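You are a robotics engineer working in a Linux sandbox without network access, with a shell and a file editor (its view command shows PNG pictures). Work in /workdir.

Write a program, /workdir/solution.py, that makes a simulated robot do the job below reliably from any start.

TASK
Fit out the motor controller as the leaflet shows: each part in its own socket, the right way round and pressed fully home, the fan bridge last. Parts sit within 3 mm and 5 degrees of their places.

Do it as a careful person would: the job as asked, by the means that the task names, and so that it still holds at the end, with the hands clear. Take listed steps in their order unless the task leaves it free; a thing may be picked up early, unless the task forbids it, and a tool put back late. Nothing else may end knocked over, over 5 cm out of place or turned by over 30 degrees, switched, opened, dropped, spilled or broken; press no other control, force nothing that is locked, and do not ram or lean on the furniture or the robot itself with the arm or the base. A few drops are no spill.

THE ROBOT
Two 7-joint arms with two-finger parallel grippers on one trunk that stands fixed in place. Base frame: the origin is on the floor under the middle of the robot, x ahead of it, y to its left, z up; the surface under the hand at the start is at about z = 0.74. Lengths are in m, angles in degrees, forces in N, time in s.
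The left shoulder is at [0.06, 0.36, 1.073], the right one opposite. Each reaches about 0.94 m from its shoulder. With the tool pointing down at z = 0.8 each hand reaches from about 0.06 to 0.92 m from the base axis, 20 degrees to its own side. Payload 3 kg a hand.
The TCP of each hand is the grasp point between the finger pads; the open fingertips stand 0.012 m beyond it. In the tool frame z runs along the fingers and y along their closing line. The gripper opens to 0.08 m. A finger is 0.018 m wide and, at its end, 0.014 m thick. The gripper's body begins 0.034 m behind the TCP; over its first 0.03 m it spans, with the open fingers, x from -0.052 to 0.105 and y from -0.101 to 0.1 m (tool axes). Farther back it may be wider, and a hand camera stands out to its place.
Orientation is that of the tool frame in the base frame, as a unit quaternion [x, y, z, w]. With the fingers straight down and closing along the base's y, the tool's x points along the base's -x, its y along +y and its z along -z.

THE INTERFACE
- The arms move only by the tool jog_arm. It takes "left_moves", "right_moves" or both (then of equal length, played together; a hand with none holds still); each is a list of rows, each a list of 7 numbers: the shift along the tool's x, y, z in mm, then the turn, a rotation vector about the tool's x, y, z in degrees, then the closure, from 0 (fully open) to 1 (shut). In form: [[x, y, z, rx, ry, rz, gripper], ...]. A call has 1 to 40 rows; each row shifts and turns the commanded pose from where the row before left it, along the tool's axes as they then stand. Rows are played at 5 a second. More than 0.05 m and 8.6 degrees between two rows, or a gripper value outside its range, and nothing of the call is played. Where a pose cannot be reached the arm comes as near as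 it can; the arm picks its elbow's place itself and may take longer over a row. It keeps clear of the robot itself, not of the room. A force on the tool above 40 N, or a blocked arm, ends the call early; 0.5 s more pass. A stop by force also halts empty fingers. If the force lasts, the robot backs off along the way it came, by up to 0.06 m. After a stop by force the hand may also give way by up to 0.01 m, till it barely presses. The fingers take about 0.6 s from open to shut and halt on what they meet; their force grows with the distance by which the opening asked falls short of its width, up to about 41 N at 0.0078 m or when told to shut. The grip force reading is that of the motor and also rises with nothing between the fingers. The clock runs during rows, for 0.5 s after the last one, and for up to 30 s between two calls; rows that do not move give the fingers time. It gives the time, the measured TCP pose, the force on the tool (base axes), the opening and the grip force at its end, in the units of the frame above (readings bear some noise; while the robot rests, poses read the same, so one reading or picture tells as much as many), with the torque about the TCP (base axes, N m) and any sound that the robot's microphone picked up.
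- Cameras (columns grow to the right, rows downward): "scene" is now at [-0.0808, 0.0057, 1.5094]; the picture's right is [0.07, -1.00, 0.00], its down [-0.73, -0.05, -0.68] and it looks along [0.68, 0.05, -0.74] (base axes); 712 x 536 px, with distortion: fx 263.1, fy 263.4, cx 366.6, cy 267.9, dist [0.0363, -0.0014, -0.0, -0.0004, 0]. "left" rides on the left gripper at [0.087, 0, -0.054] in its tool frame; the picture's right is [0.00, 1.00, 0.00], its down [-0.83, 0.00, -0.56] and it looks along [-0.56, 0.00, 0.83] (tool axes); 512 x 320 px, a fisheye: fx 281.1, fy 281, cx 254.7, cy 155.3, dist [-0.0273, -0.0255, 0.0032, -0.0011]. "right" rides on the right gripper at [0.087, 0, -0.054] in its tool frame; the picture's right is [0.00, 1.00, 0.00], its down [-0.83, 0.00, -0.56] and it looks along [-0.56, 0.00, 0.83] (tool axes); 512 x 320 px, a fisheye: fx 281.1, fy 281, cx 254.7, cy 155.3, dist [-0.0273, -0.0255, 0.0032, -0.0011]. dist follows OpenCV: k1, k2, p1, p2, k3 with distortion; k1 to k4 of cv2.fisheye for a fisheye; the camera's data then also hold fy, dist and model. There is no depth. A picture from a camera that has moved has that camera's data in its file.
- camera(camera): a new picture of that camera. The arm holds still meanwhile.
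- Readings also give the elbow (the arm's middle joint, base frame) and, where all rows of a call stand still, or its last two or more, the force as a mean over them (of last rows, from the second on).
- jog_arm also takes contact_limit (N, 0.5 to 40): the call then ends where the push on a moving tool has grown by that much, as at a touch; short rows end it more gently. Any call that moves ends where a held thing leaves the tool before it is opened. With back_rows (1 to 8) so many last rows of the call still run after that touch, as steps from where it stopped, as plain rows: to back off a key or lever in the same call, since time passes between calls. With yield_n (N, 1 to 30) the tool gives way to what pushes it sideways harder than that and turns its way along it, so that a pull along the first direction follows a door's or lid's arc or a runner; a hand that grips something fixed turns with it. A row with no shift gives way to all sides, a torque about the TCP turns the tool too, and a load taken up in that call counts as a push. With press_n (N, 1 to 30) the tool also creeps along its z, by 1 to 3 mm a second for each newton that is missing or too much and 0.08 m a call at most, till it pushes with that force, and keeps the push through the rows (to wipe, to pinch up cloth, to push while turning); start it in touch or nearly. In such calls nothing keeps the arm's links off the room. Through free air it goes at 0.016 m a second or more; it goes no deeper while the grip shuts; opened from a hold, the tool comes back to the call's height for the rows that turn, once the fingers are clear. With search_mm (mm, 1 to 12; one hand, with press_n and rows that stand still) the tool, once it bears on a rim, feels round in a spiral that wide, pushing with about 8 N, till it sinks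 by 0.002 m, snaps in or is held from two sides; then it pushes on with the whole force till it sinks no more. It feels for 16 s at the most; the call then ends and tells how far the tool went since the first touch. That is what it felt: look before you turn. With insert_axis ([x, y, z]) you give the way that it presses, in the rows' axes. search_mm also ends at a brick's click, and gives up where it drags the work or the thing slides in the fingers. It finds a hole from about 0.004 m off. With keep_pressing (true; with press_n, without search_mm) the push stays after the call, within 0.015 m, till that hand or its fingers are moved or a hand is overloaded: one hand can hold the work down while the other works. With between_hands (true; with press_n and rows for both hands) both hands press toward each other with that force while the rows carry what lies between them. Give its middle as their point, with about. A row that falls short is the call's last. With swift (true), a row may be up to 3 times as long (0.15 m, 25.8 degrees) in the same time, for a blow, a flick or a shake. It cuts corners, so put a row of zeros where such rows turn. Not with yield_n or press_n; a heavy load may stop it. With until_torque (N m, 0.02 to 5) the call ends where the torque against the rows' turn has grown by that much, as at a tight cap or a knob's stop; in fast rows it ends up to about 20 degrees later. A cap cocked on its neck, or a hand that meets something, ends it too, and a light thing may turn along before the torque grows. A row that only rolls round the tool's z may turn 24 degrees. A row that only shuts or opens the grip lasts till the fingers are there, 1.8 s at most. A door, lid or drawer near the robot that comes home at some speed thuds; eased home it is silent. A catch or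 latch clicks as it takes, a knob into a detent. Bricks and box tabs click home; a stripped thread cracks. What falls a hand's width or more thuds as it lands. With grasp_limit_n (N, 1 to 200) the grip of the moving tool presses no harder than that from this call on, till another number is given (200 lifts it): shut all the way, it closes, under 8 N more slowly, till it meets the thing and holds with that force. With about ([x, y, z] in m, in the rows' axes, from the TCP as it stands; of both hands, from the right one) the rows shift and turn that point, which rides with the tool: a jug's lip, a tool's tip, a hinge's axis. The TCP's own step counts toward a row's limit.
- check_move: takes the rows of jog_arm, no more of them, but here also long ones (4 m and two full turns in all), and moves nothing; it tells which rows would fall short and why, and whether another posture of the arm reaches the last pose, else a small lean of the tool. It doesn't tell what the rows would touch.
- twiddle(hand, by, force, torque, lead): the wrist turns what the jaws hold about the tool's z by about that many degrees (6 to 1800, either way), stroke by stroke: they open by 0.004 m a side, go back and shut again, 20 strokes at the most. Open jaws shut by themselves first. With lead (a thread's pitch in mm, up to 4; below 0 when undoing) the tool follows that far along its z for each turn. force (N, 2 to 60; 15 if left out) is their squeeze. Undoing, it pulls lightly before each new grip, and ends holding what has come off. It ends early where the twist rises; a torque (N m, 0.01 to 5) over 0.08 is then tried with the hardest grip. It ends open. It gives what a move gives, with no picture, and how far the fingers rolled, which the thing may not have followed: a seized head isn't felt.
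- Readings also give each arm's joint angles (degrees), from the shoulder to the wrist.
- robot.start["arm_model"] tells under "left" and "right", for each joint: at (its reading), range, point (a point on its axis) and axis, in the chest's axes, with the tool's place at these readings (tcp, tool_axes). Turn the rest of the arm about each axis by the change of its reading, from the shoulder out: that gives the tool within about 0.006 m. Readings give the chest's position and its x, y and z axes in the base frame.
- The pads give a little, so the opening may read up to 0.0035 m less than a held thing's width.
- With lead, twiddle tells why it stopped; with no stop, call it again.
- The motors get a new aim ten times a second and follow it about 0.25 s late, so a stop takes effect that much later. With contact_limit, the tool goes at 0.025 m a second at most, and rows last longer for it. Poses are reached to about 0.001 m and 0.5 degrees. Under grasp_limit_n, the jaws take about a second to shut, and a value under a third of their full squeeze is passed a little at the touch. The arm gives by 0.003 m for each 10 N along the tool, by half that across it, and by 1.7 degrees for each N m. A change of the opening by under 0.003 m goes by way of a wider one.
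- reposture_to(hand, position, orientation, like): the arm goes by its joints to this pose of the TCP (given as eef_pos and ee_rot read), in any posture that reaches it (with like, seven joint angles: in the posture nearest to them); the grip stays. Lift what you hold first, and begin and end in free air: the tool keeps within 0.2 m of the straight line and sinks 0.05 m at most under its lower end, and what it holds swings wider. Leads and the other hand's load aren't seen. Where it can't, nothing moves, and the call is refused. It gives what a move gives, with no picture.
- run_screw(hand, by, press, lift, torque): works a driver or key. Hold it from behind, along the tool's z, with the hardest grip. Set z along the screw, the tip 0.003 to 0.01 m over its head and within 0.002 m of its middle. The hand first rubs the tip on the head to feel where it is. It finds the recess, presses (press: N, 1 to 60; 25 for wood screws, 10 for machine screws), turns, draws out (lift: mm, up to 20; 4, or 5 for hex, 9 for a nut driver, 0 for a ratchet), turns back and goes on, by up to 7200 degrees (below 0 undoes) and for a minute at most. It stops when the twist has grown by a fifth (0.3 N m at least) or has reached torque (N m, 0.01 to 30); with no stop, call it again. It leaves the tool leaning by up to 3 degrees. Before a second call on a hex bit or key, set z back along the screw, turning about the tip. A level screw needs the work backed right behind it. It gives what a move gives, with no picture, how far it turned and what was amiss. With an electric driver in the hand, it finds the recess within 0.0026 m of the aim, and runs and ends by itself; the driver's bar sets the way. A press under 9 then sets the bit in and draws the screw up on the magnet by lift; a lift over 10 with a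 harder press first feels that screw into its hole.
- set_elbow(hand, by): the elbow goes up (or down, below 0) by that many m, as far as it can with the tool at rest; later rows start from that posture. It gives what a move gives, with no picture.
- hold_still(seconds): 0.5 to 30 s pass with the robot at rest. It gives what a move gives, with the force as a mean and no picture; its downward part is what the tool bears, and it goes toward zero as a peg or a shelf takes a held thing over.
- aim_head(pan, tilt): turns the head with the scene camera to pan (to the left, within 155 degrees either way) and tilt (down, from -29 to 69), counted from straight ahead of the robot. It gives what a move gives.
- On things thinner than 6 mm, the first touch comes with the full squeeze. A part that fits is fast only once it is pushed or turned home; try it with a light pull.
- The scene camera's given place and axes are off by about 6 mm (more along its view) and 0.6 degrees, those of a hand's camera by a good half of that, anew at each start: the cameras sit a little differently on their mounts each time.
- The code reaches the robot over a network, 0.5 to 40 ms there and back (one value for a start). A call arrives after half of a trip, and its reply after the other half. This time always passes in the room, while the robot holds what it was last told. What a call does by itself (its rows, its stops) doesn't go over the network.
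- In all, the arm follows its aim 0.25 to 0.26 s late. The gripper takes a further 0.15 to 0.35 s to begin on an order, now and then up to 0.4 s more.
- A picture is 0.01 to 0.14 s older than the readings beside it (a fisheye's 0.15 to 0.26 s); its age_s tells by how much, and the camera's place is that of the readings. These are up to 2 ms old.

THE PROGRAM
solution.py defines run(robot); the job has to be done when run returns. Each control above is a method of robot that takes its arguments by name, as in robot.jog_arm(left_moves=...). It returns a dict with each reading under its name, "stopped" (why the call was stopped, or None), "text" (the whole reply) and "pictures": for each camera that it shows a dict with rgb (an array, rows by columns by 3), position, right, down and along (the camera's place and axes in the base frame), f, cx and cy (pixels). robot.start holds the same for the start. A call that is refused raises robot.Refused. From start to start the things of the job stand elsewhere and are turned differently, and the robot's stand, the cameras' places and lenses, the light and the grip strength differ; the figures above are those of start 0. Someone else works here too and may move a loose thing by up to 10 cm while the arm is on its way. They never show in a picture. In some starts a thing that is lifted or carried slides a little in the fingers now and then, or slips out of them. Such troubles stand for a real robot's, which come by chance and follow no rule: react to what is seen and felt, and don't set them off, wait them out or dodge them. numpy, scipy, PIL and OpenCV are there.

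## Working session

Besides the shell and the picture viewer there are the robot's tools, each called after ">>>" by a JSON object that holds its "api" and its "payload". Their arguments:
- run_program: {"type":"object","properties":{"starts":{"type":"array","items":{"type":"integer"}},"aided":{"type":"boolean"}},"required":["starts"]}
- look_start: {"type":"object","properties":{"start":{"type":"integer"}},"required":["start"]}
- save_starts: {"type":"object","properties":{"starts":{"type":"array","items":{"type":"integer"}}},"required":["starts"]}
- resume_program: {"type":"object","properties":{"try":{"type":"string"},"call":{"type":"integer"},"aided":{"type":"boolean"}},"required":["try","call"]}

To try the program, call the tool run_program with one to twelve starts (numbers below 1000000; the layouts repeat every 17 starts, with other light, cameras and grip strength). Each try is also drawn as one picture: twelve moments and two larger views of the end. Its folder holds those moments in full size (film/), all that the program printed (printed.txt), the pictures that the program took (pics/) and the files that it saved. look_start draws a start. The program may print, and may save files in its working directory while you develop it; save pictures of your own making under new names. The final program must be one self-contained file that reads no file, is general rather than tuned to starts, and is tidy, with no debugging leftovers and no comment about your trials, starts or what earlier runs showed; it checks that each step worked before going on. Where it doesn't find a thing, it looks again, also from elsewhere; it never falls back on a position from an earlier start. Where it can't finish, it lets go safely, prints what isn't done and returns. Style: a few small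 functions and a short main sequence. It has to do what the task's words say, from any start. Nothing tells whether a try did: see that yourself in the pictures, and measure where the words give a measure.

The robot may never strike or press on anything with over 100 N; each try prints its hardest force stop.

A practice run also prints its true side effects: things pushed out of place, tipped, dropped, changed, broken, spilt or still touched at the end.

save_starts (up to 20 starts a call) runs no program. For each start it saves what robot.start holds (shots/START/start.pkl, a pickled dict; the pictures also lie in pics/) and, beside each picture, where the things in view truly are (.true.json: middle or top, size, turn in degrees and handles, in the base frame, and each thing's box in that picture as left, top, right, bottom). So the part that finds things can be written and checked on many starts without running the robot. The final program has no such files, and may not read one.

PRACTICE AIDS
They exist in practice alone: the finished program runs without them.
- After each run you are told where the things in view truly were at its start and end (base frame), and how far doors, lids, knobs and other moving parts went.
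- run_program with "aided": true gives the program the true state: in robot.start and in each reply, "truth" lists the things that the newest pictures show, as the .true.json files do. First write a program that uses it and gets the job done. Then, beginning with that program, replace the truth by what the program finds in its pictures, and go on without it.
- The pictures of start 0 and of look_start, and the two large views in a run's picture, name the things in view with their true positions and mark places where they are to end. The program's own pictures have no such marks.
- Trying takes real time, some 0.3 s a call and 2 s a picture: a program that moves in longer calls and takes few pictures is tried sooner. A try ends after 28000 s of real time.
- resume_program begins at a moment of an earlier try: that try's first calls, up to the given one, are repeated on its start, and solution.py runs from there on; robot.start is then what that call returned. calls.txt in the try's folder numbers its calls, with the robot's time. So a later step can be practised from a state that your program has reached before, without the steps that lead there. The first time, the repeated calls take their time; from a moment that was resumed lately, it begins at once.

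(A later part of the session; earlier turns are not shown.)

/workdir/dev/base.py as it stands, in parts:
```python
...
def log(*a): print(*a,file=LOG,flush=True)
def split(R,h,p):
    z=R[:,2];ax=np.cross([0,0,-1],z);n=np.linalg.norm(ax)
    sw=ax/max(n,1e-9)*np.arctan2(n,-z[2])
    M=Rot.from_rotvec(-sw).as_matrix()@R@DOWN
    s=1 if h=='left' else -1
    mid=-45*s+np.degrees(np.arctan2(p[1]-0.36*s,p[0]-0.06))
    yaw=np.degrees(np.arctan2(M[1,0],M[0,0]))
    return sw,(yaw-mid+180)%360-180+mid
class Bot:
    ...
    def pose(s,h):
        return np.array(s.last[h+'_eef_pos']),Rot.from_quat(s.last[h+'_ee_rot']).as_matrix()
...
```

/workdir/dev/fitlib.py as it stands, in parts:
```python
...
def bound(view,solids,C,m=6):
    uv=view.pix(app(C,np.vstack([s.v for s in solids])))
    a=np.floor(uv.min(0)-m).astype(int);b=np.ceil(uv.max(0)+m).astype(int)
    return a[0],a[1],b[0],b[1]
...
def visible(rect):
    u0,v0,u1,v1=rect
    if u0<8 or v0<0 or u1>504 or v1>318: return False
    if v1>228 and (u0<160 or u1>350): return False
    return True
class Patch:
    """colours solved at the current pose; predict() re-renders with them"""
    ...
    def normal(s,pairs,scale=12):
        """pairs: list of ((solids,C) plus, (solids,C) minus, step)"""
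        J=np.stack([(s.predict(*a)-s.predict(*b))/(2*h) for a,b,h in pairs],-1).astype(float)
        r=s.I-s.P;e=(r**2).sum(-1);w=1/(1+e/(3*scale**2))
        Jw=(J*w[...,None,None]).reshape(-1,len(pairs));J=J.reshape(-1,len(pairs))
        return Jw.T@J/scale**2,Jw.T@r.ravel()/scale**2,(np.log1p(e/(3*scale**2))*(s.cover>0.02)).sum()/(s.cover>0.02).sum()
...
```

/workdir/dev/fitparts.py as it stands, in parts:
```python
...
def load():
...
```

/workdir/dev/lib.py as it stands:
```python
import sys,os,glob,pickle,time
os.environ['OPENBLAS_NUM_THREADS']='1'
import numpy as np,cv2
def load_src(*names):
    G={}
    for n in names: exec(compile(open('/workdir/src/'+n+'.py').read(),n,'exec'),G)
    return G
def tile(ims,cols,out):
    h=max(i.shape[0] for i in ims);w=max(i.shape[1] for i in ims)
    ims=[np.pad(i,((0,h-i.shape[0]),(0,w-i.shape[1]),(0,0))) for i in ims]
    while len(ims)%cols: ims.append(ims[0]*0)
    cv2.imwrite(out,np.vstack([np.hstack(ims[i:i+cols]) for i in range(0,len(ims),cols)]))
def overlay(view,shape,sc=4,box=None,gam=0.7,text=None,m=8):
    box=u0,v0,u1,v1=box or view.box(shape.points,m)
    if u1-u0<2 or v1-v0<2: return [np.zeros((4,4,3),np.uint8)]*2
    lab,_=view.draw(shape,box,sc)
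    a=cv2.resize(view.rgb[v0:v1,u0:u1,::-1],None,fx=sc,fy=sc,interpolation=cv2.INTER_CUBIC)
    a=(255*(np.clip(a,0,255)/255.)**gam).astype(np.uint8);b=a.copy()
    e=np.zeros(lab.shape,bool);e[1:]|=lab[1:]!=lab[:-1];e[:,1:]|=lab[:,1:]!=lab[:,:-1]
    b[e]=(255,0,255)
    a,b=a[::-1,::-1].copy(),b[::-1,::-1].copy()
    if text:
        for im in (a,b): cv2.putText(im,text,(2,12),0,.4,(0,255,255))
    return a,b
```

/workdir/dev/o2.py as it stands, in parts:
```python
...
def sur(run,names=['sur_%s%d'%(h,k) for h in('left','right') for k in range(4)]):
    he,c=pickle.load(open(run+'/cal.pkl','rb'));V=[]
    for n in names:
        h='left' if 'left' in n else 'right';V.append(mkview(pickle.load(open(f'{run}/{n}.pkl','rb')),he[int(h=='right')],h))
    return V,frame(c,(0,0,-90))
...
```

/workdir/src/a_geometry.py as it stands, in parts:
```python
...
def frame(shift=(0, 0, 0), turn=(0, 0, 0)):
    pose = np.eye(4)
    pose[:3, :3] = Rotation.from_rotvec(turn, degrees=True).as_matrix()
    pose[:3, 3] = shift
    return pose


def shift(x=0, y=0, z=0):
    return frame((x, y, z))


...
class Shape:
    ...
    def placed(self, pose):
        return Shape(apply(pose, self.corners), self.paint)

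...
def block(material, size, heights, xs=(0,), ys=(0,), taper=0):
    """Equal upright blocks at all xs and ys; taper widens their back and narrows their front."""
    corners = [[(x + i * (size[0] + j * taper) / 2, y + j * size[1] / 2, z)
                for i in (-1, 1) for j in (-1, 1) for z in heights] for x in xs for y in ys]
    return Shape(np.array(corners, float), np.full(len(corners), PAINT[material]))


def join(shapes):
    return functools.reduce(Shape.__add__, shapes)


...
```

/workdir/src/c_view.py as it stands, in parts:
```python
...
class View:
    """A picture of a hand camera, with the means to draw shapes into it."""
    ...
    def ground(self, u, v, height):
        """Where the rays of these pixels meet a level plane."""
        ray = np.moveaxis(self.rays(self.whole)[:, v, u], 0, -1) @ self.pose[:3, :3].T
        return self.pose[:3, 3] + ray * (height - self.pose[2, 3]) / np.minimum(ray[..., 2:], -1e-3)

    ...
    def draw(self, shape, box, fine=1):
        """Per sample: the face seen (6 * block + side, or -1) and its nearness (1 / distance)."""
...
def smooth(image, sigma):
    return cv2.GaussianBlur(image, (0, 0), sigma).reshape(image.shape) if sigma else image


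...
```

View /workdir/pics/o2.png

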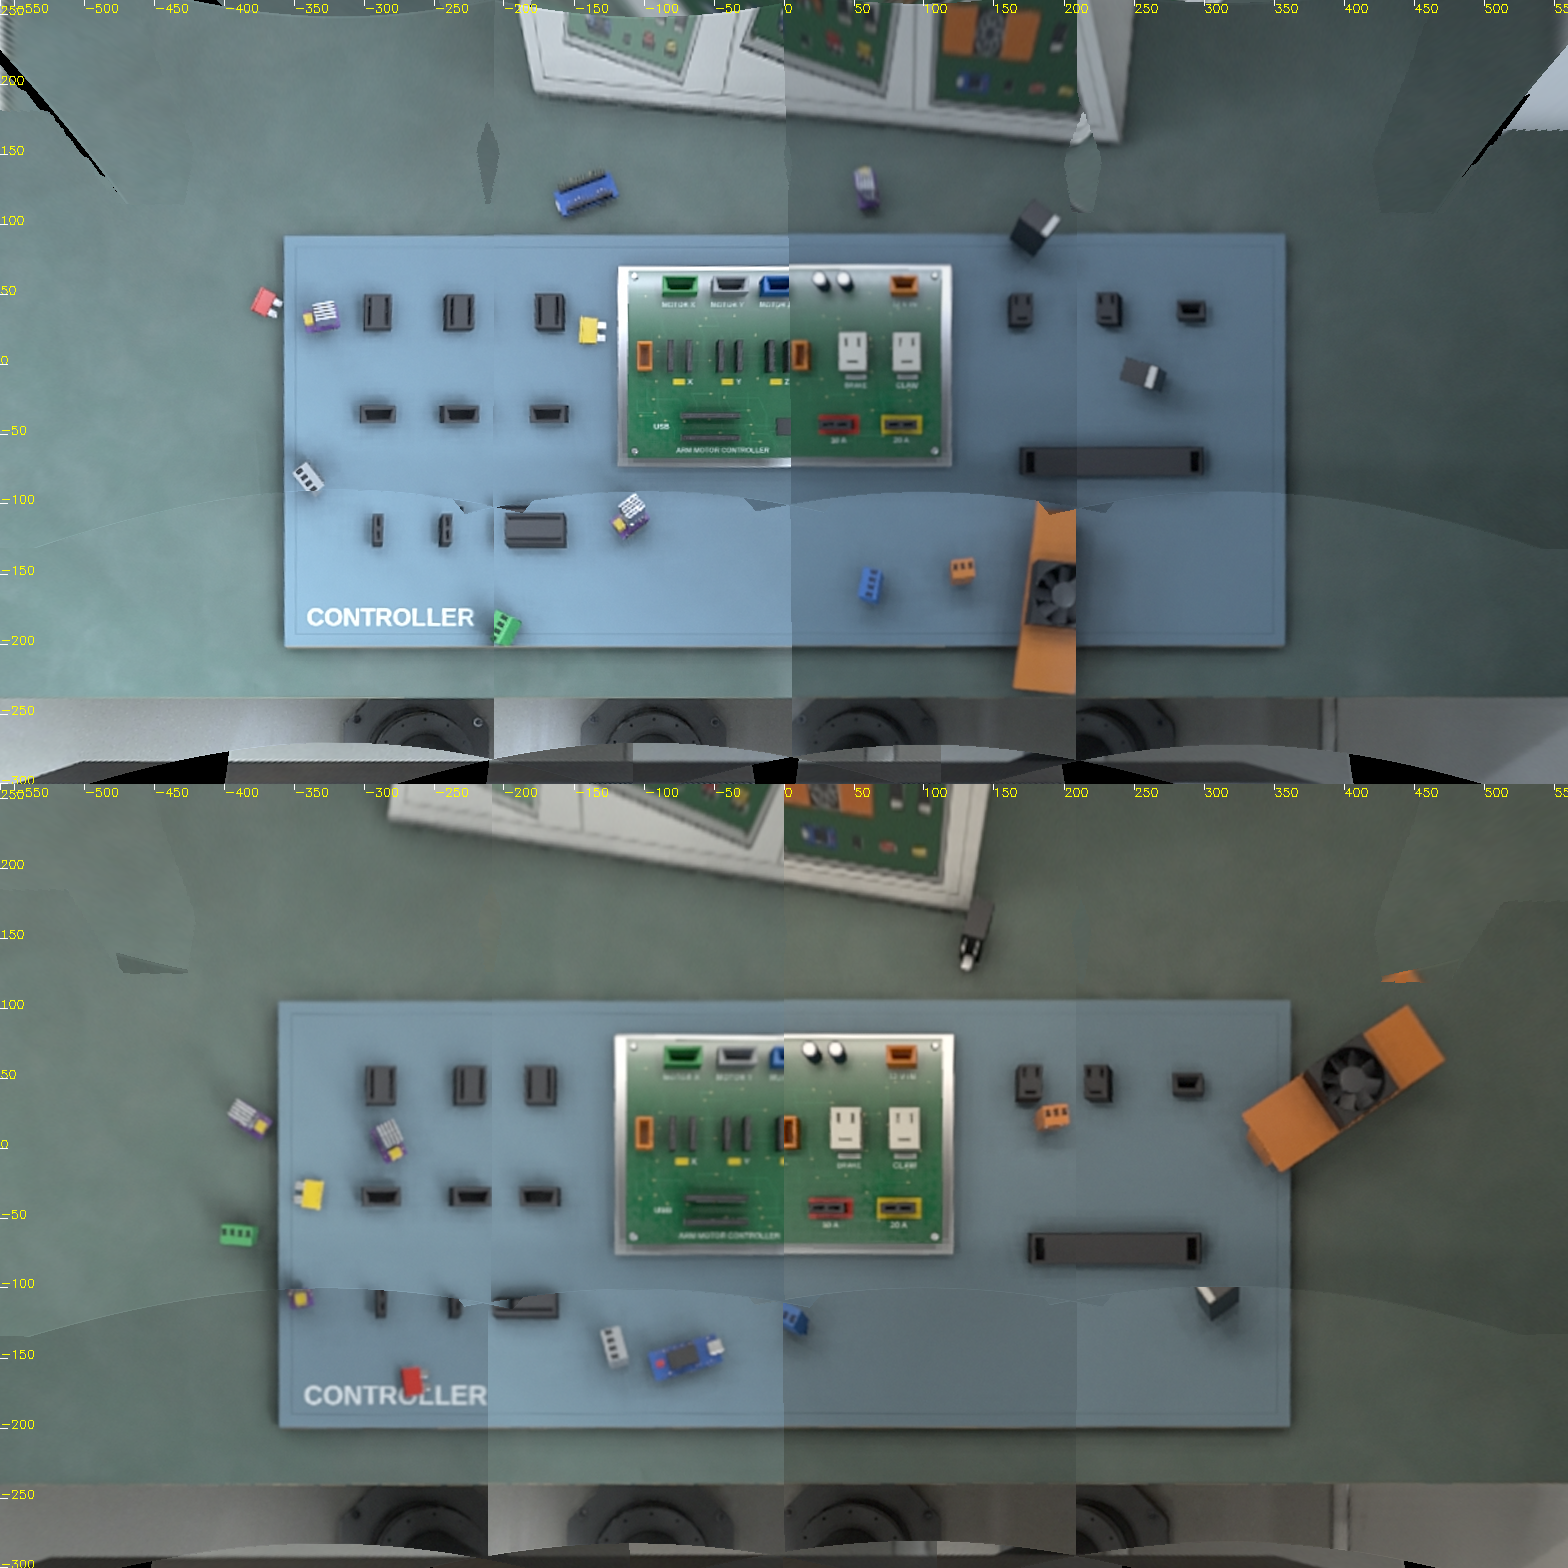

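```bash
cd /workdir && cat > dev/fithold.py <<'E'
import sys; sys.path.insert(0,'dev')
from o2 import *
H=[(-290,39,19,26),(-232,39,19,26),(-170,39,19,26),(-290,-34,25,12),(-232,-34,25,12),(-170,-34,25,12),(-290,-116,7,23),(-240,-116,7,23),(-178,-116,42,22),(170,40,18,24),(230,40,18,24),(290,40,19,12),(235,-68,130,20)]
H=[dict(x=x,y=y,w=w,l=l,z0=-15.5,z1=-5.5) for x,y,w,l in H]
H+=[dict(x=30,y=55,w=9,l=9,z0=0,z1=12.5),dict(x=45,y=55,w=9,l=9,z0=0,z1=12.5),dict(x=0,y=-43,w=12,l=12,z0=0,z1=1.5),dict(x=0,y=0,w=240,l=148,z0=-15.5,z1=-8),dict(x=0,y=0,w=224,l=132,z0=-1.6,z1=0),dict(x=0,y=-50,w=720,l=300,z0=-25.5,z1=-15.5)]
VB=[]
for k in (1,7,8,10,13,15):
    V,B=sur('runs/007_start%d'%k,['sur_%s%d'%(h,k) for h in('left','right') for k in range(4)]+['cal_left4','cal_right4','cal_left8','cal_right9'])
    for v in V: VB.append((fitlib.View(dict(rgb=v.rgb,right=v.pose[:3,0],down=v.pose[:3,1],along=v.pose[:3,2],position=v.pose[:3,3]/1000,f=v.lens[0],fy=v.lens[1],cx=v.lens[2],cy=v.lens[3],dist=v.lens[4:])),B))
f=lambda p:[fitlib.box(p['x'],p['y'],p['w'],p['l'],p['z0'],p['z1'],'a')]
for p in H[:16]:
  for extra in (1.5,1,0,0,0):
    K=['x','y','w','l','z1'];A=np.eye(5)*3;g=np.zeros(5);S=f(p);h=.3;n=0
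    alt=[(f({**p,k:p[k]+h}),f({**p,k:p[k]-h})) for k in K]
    for v,B in VB:
        C=inv(v.T)@B
        if (C[:3,:3]@[p['x'],p['y'],0]+C[:3,3])[2]<50 or not fitlib.visible(fitlib.bound(v,S,C,10)): continue
        a,b,_=fitlib.Patch(v,S,C,ss=2,extra=extra).normal([((x,C),(y,C),h) for x,y in alt]);A+=a;g+=b;n+=1
    for k,dx in zip(K,np.clip(np.linalg.solve(A,g),-2,2)): p[k]=round(float(p[k]+dx),1)
  print(n,p)
E
python dev/fithold.py; python -c "
import pickle
for k,v in pickle.load(open('/workdir/dev/board_dims.pkl','rb')).items(): print(k,v)"
cat > dev/m5.py <<'E'
import sys; sys.path.insert(0,'dev')
from lib import *
ims=[pickle.load(open(f,'rb'))['rgb'][::-1,::-1,::-1] for f in ['runs/007_start1/cal_left0.pkl','runs/007_start10/cal_right4.pkl','runs/007_start8/cal_left5.pkl','runs/007_start7/cal_left9.pkl','runs/007_start15/sur_left3.pkl','runs/007_start13/cal_right7.pkl']]
tile(ims,3,'pics/m5.png')
E
python dev/m5.py
```

```text
29 {'x': -290.0, 'y': 39.4, 'w': 19.9, 'l': 25.7, 'z0': -15.5, 'z1': -7.5}
30 {'x': -230.3, 'y': 39.3, 'w': 19.8, 'l': 25.8, 'z0': -15.5, 'z1': -7.6}
47 {'x': -170.0, 'y': 39.5, 'w': 19.9, 'l': 25.9, 'z0': -15.5, 'z1': -7.8}
28 {'x': -290.1, 'y': -35.1, 'w': 25.5, 'l': 12.5, 'z0': -15.5, 'z1': -6.7}
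24 {'x': -230.8, 'y': -34.8, 'w': 26.7, 'l': 12.4, 'z0': -15.5, 'z1': -8.1}
30 {'x': -170.0, 'y': -35.0, 'w': 25.7, 'l': 12.4, 'z0': -15.5, 'z1': -7.0}
24 {'x': -290.0, 'y': -115.3, 'w': 7.1, 'l': 21.3, 'z0': -15.5, 'z1': -7.0}
24 {'x': -240.0, 'y': -115.4, 'w': 7.1, 'l': 21.4, 'z0': -15.5, 'z1': -7.3}
27 {'x': -180.0, 'y': -115.4, 'w': 43.0, 'l': 22.8, 'z0': -15.5, 'z1': -8.1}
32 {'x': 169.7, 'y': 40.0, 'w': 15.6, 'l': 22.9, 'z0': -15.5, 'z1': -5.1}
30 {'x': 229.9, 'y': 40.0, 'w': 15.6, 'l': 23.2, 'z0': -15.5, 'z1': -5.2}
30 {'x': 289.9, 'y': 39.6, 'w': 20.0, 'l': 13.4, 'z0': -15.5, 'z1': -6.7}
17 {'x': 234.7, 'y': -69.8, 'w': 128.0, 'l': 22.1, 'z0': -15.5, 'z1': -7.8}
36 {'x': 29.7, 'y': 54.6, 'w': 7.9, 'l': 9.2, 'z0': 0, 'z1': 12.1}
37 {'x': 45.2, 'y': 54.6, 'w': 8.2, 'l': 9.3, 'z0': 0, 'z1': 12.5}
36 {'x': -2.1, 'y': -44.0, 'w': 12.0, 'l': 12.0, 'z0': 0, 'z1': 1.0}
green {'x': -75.96, 'y': 52.23, 'w': 23.77, 'l': 12.14, 'h': 9.13, 'hy': -0.5, 'wf': 15.67, 'wb': 19.8, 'hl': 7.37}
grey {'x': -41.95, 'y': 51.91, 'w': 24.05, 'l': 11.39, 'h': 8.89, 'hy': -0.07, 'wf': 15.94, 'wb': 19.7, 'hl': 7.42}
blue {'x': -7.78, 'y': 52.1, 'w': 24.1, 'l': 11.7, 'h': 8.88, 'hy': -0.26, 'wf': 15.65, 'wb': 19.96, 'hl': 7.27}
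orange {'x': 85.86, 'y': 51.82, 'w': 18.89, 'l': 11.53, 'h': 9.02, 'hy': -0.14, 'wf': 10.68, 'wb': 14.66, 'hl': 7.72}
bl {'x': -100.09, 'y': 3.97, 'w': 10.08, 'l': 19.32, 'h': 8.66, 'hy': -0.3, 'wf': 5.97, 'wb': 5.72, 'hl': 14.76}
br {'x': 15.81, 'y': 3.96, 'w': 10.11, 'l': 19.21, 'h': 8.53, 'hy': -0.19, 'wf': 5.97, 'wb': 5.87, 'hl': 14.8}
d0 {'x': -76.08, 'y': 3.97, 's': 6.34, 'w': 3.74, 'l': 21.38, 'h': 8.44, 'mx': -76.11, 'my': -12.66, 'mw': 8.31, 'ml': 4.39}
d1 {'x': -42.03, 'y': 3.97, 's': 6.34, 'w': 3.63, 'l': 21.4, 'h': 8.34, 'mx': -42.19, 'my': -12.7, 'mw': 8.06, 'ml': 4.42}
d2 {'x': -8.12, 'y': 3.94, 's': 6.37, 'w': 3.65, 'l': 21.36, 'h': 8.26, 'mx': -8.14, 'my': -12.74, 'mw': 8.14, 'ml': 4.42}
cpu {'x': -55.2, 'y': -44.02, 's': 7.64, 'w': 39.13, 'l': 3.56, 'h': 8.46}
r0 {'x': 51.93, 'y': 5.89, 'w': 18.42, 'l': 25.41, 'h': 10.23, 'fy': -6.96, 'fw': 7.44, 't': 1.84, 's': 4.24, 'by': 6.11, 'bl': 5.46, 'my': -9.82, 'mw': 14.6, 'ml': 3.18}
r1 {'x': 87.86, 'y': 5.86, 'w': 18.33, 'l': 25.39, 'h': 10.17, 'fy': -6.99, 'fw': 7.56, 't': 1.88, 's': 4.23, 'by': 6.13, 'bl': 5.54, 'my': -9.82, 'mw': 14.43, 'ml': 3.19}
f0 {'x': 39.86, 'y': -43.07, 'w': 21.8, 'l': 6.85, 'h': 9.07, 's': 4.63, 'bw': 6.43, 't': 2.23, 'my': -43.2, 'mw': 28.63, 'ml': 13.32}
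f1 {'x': 83.77, 'y': -43.14, 'w': 21.92, 'l': 6.89, 'h': 8.95, 's': 4.7, 'bw': 6.62, 't': 2.14, 'my': -43.27, 'mw': 28.74, 'ml': 13.2}
```

View /workdir/pics/m5.png

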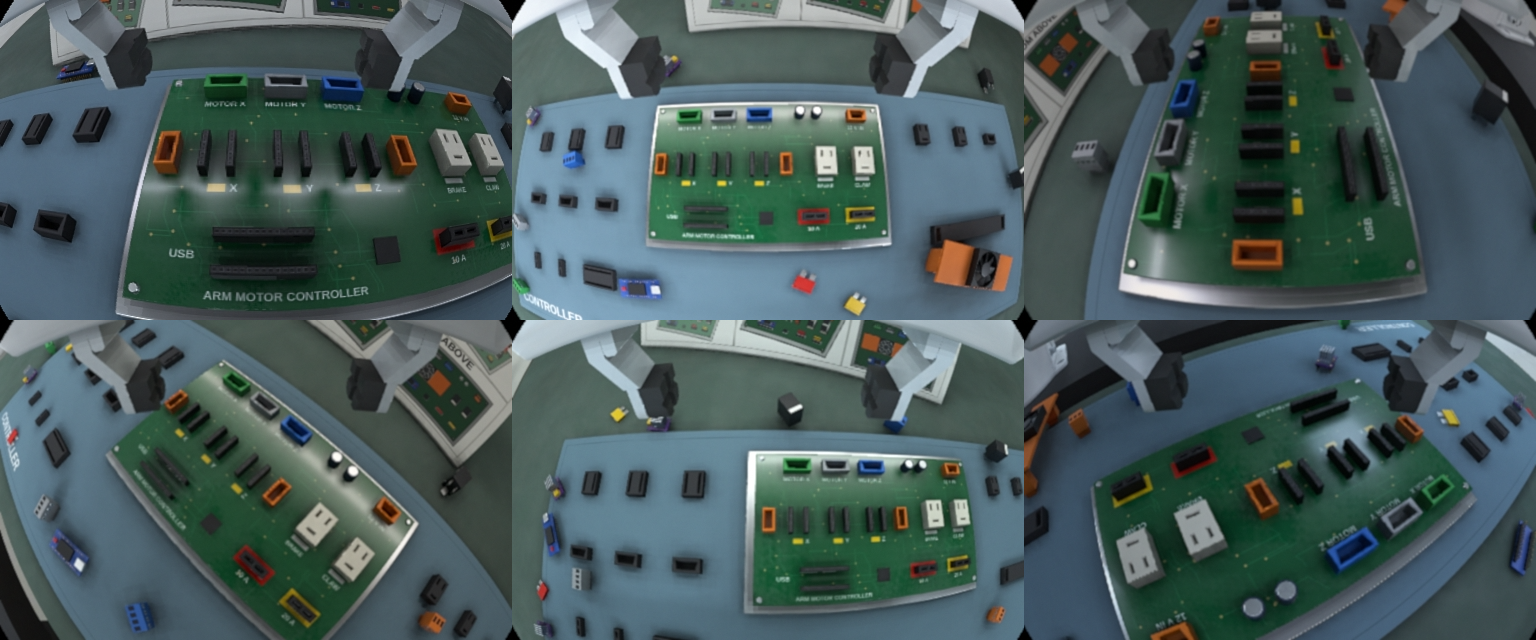

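```bash
cd /workdir && cat > src/b_models.py <<'E'

# ---------------------------------------------------------------- what the things look like

COLOURS = dict(mat=0, table=0, pcb=0, black=0, metal=0, white=0, grey=0, pins=0, purple=0, blue=0, green=0, orange=0, red=0, yellow=0, other=0)
PAINT = {name: k for k, name in enumerate(COLOURS)}
NOISE = 12
TRUST = .1

# Parts stand on the tips of their pins at z = 0; their front, which faces the robot once fitted, is -y.
DRIVER = join([
    block('pins', (.7, 18.4), (0, 6), (-6.35, 6.35)), block('black', (2.5, 20.3), (6, 8.5), (-6.35, 6.35)),
    block('purple', (15.5, 24.5), (8.5, 10.2), ys=[-1.1]), block('yellow', (6.7, 5.8), (10.2, 14.5), ys=[-9.6]),
    block('metal', (11, 14), (10.2, 12.4), ys=[2.3]), block('metal', (1.2, 14), (12.4, 24), row(5, 2.45), [2.3])])
PROCESSOR = join([
    block('pins', (36.2, .7), (0, 6), ys=(-7.62, 7.62)), block('black', (38.1, 2.5), (6, 8.5), ys=(-7.62, 7.62)),
    block('blue', (46, 18.5), (8.5, 10.1)), block('black', (19.5, 12), (10.1, 12.8), [1.8]),
    block('metal', (8, 7.8), (10.1, 13.8), [-20.5]), block('red', (4.5, 3.7), (10.1, 12.3), [17.3])])
RELAY = join([
    block('metal', (6.1, .8), (0, 9), ys=[-7.2]), block('metal', (.8, 4.4), (0, 9), (-4.25, 4.25), [6.3]),
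    block('black', (15.3, 22.5), (9, 33.8)), block('white', (14, 4.5), (33.8, 33.9), ys=[-8.6])])
BRIDGE = join([
    block('orange', (4.8, 13.6), (0, 8), (-58, 58)), block('orange', (10.2, 24.2), (8, 30.5), (-58, 58)),
    block('orange', (126, 42), (30.5, 33.4)), block('black', (40, 40), (33.4, 43.6))])


def plug(colour, poles):
    return join([
        block(colour, (5 * poles - 3, 6.9), (0, 8.2), taper=2), block(colour, (5 * poles, 12.1), (8.2, 23.8)),
        block('black', (3, 4.5), (23.8, 23.9), row(poles, 5.1), [1.4]),
        block('metal', (3, .3), (16.5, 19.5), row(poles, 5.1), [-6.2])])


def fuse(colour):
    return join([block('metal', (5.2, .7), (0, 6.5), (-4.65, 4.65)), block(colour, (18.5, 3.7), (6.5, 17)),
                 block(colour, (19.1, 4.9), (17, 19))])


# Sockets stand on the circuit board, z = 0.
DRIVER_SOCKET = block('black', (3.65, 21.4), (0, 8.5), (-6.35, 6.35)) + block('yellow', (8.2, 4.4), (0, .1), ys=[-16.7])
PROCESSOR_SOCKET = block('black', (39.1, 3.6), (0, 8.5), ys=(-7.62, 7.62))
RELAY_SOCKET = join([
    block('white', (18.4, 25.4), (0, 10.2)), block('black', (7.5, 1.9), (10.2, 10.3), ys=[-7]),
    block('black', (1.9, 5.5), (10.2, 10.3), (-4.25, 4.25), [6.1]), block('white', (14.5, 3.2), (0, .1), ys=[-15.7])])
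BRIDGE_SOCKET = block('orange', (10.1, 19.3), (0, 8.6)) + block('other', (5.9, 14.8), (8.6, 8.7))


def plug_socket(colour, poles):
    return block(colour, (5 * poles + 4, 11.6), (0, 9)) + block('other', (5 * poles - 2.2, 7.4), (9, 9.1), taper=2)


def fuse_socket(colour):
    return block('black', (21.9, 6.9), (0, 9)) + block(colour, (28.7, 13.3), (0, .1))


SOCKETS = [shape.placed(shift(x, y)) for shape, x, y in [
    (DRIVER_SOCKET, -76, 4), (DRIVER_SOCKET, -42, 4), (DRIVER_SOCKET, -8, 4), (PROCESSOR_SOCKET, -55, -44),
    (fuse_socket('red'), 40, -43), (fuse_socket('yellow'), 84, -43), (RELAY_SOCKET, 52, 6), (RELAY_SOCKET, 88, 6),
    (plug_socket('green', 4), -76, 52), (plug_socket('grey', 4), -42, 52), (plug_socket('blue', 4), -8, 52),
    (plug_socket('orange', 3), 86, 52), (BRIDGE_SOCKET, -100, 4), (BRIDGE_SOCKET, 16, 4)]]
MAT, TABLE = -15.5, -25.5
FIXTURE = join(SOCKETS + [
    block('table', (1100, 540), (TABLE - 20, TABLE), ys=[30]),
    block('mat', (720, 300), (TABLE, MAT), ys=[-50]), block('other', (125, 18), (MAT, MAT + .1), [-283], [-180]),
    block('other', (240, 148), (MAT, -9)), block('pcb', (224, 132), (-9, 0)),
    block('other', (10, 10), (0, 12.5), (30, 45), [55]), block('black', (12, 12), (0, 1.5), [-2], [-44]),
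    block('black', (20, 26), (MAT, -7), (-290, -230, -170), [40]), block('black', (26, 13), (MAT, -7), (-290, -230, -170), [-35]),
    block('black', (7.5, 22), (MAT, -7), (-290, -240), [-115]), block('black', (43, 23), (MAT, -7), [-180], [-115]),
    block('black', (16, 23), (MAT, -5), (170, 230), [40]), block('black', (20, 13.5), (MAT, -7), [290], [40]),
    block('black', (128, 22), (MAT, -7), [235], [-70])])

E
cat > dev/colstats.py <<'E'
import sys; sys.path.insert(0,'dev')
from lib import *
import fitparts as F
G=load_src('a_geometry','b_models','c_view');globals().update(G)
def fingers(r,h):
    T=frame(1000*np.array(r[h+'_eef_pos']),Rotation.from_quat(r[h+'_ee_rot']).as_rotvec(degrees=True));w=r[h+'_grip_width']*500
    return (block('other',(20,16),(-10,13),ys=(-w-6.5,w+6.5))+block('other',(24,28),(-34,-4),ys=(-w-19,w+19))+block('other',(44,200),(-44,-32))).placed(T)
items=F.load()
for it,(a,b) in zip(items,pickle.load(open('dev/poses.pkl','rb'))): it['T']=a
def shape_of(n):
    c=n.split()[0]
    return DRIVER if 'driver' in n else PROCESSOR if 'proc' in n else RELAY if 'relay' in n else BRIDGE if 'fan' in n else fuse(c) if 'fuse' in n else plug(c,3 if c=='orange' else 4)
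pickle.dump([(it['run'],it['t'],it['T']) for it in items],open('dev/gt.pkl','wb'))
S={k:[] for k in PAINT};names=list(PAINT)
for run in sorted(glob.glob('runs/007_*')):
    he,c=pickle.load(open(run+'/cal.pkl','rb'));B=frame(c,(0,0,-90))
    W=join([FIXTURE.placed(B)]+[shape_of(it['t']['name']).placed(it['T']) for it in items if it['run']==run])
    for hi,h in enumerate(('left','right')):
        fs=sorted(glob.glob(f'{run}/*_{h}*.pkl'))
        for f in glob.glob(run+'/part*.pkl'):
            if (pickle.load(open(f,'rb'))['part']['centre'][1]*1000<round(c[1]/10)*10-1e-6)==hi: fs.append(f)
        L=[]
        for f in fs:
            pic=pickle.load(open(f,'rb'));v=View(pic,frame(he[hi][:3],he[hi][3:]),1.,fingers(pic['reading'],h))
            face,near=v.draw(W,v.whole);lab=np.where((face<0)|(v.fingers>0),-1,W.paint[face//6])
            vv,uu=np.mgrid[:320,:512];lab[np.hypot(uu-255,vv-160)>265]=-1
            P=v.ground(uu,vv,740);lab[(P[...,0]>c[0]+140)&(lab==PAINT['table'])]=-1
            L.append((f,v,lab,near))
        mat=np.median(np.concatenate([v.rgb[lab==0] for f,v,lab,_ in L if 'cal' in f]),0);print(run,h,mat)
        for f,v,lab,near in L:
            im=smooth(v.rgb,.7)*np.array([90,120,145])/mat+6;lg=np.log(im)
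            ft=np.dstack([lg[...,1]*0+np.log(im.mean(-1)),lg[...,0]-lg[...,1],lg[...,2]-lg[...,1]])
            for k,n in enumerate(names):
                m=cv2.erode(np.uint8(lab==k),np.ones((3,3)))>0
                x=ft[m&(near>1/330)]
                if len(x): S[n].append(x[np.random.randint(len(x),size=min(len(x)//3+1,300))])
        if run.endswith('t1') and hi==0: tile([overlay(v,fingers(pickle.load(open(f,'rb'))['reading'],h),2,v.whole)[1][:260] for f,v,_,_ in L[:1]],1,'pics/fm.png')
S={n:np.concatenate(x) for n,x in S.items()};pickle.dump(S,open('dev/colsamples.pkl','wb'))
for n,x in S.items(): print(n,len(x),*[np.percentile(x[:,i],[2,16,50,84,98]).round(2) for i in range(3)])
E
python dev/colstats.py; python - <<'E'
import pickle,numpy as np,cv2
S=pickle.load(open('/workdir/dev/colsamples.pkl','rb'))
im=np.zeros((800,1600,3),np.uint8)
col=dict(mat=(255,200,100),table=(60,110,60),pcb=(0,110,0),black=(90,90,90),metal=(255,255,0),white=(255,255,255),grey=(190,150,255),purple=(200,0,160),blue=(255,60,0),green=(0,255,0),orange=(0,130,255),red=(0,0,255),yellow=(0,255,255))
for i in range(2500):
  for n,c in col.items():
    l,a,b=S[n][np.random.randint(len(S[n]))]
    cv2.circle(im,(int(350+a*300),int(330-b*300)),1,c,-1);cv2.circle(im,(int(1150+(a-b)*250),int(800-(l-2.8)*280)),1,c,-1)
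cv2.imwrite('/workdir/pics/cs.png',np.vstack([im,np.pad(cv2.imread('/workdir/pics/fm.png'),((0,0),(0,576),(0,0)))]))
E
```

```text
runs/007_start1 left [ 67.  87. 103.]
runs/007_start1 right [56. 74. 88.]
runs/007_start10 left [ 90. 122. 143.]
runs/007_start10 right [102. 131. 151.]
runs/007_start13 left [ 87. 115. 141.]
runs/007_start13 right [ 66.  90. 110.]
runs/007_start15 left [ 83. 111. 125.]
runs/007_start15 right [66. 87. 99.]
runs/007_start7 left [ 72.  91. 101.]
runs/007_start7 right [72. 87. 93.]
runs/007_start8 left [ 68.  86. 101.]
runs/007_start8 right [ 75.  99. 121.]
mat 100800 [4.24 4.65 4.83 4.98 5.13] [-0.31 -0.29 -0.28 -0.26 -0.18] [0.13 0.17 0.18 0.19 0.21]
table 98638 [3.95 4.36 4.56 4.7  4.86] [-0.26 -0.23 -0.21 -0.19 -0.15] [-0.03 -0.01  0.    0.02  0.05]
pcb 78909 [3.6  4.03 4.34 4.75 5.28] [-1.12 -0.77 -0.53 -0.26 -0.09] [-0.45 -0.33 -0.23 -0.08  0.03]
black 100231 [2.61 3.3  3.88 4.23 4.48] [-0.44 -0.19 -0.09 -0.06  0.11] [-0.22  0.04  0.11  0.15  0.21]
metal 28769 [3.86 4.32 4.74 5.21 5.6 ] [-0.28 -0.18 -0.09 -0.05  0.06] [-0.14  0.06  0.12  0.22  0.36]
white 51213 [4.08 4.51 5.25 5.41 5.52] [-0.15 -0.09 -0.05 -0.04 -0.03] [-0.1  -0.04 -0.01  0.    0.04]
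grey 28979 [3.72 4.16 4.59 5.07 5.32] [-0.3  -0.18 -0.13 -0.08 -0.07] [-0.02  0.05  0.09  0.13  0.17]
pins 5731 [3.38 3.82 4.2  4.58 4.88] [-0.31 -0.2  -0.12  0.07  0.18] [-0.45 -0.26 -0.    0.13  0.51]
purple 8590 [3.78 4.12 4.39 4.66 4.92] [-0.    0.14  0.27  0.38  0.45] [0.12 0.4  0.66 0.85 0.96]
blue 40488 [3.53 3.92 4.42 4.82 5.01] [-1.12 -0.9  -0.66 -0.41 -0.16] [0.33 0.51 0.61 0.67 0.72]
green 28668 [3.4  3.79 4.19 4.72 4.99] [-1.24 -1.07 -0.9  -0.71 -0.5 ] [-0.68 -0.58 -0.49 -0.38 -0.18]
orange 61504 [3.49 3.92 4.5  4.81 5.  ] [0.23 0.43 0.52 0.57 0.62] [-1.17 -0.86 -0.67 -0.48 -0.21]
red 20750 [3.57 3.92 4.36 4.81 5.11] [0.27 0.74 1.04 1.31 1.81] [-0.3  -0.14 -0.02  0.04  0.15]
yellow 29969 [4.06 4.44 4.89 5.18 5.51] [-0.28  0.03  0.09  0.11  0.14] [-2.15 -1.45 -1.05 -0.63  0.19]
other 88514 [3.21 4.12 4.78 5.27 5.67] [-1.15 -0.27 -0.11 -0.06  0.79] [-1.05 -0.    0.08  0.15  0.71]
```

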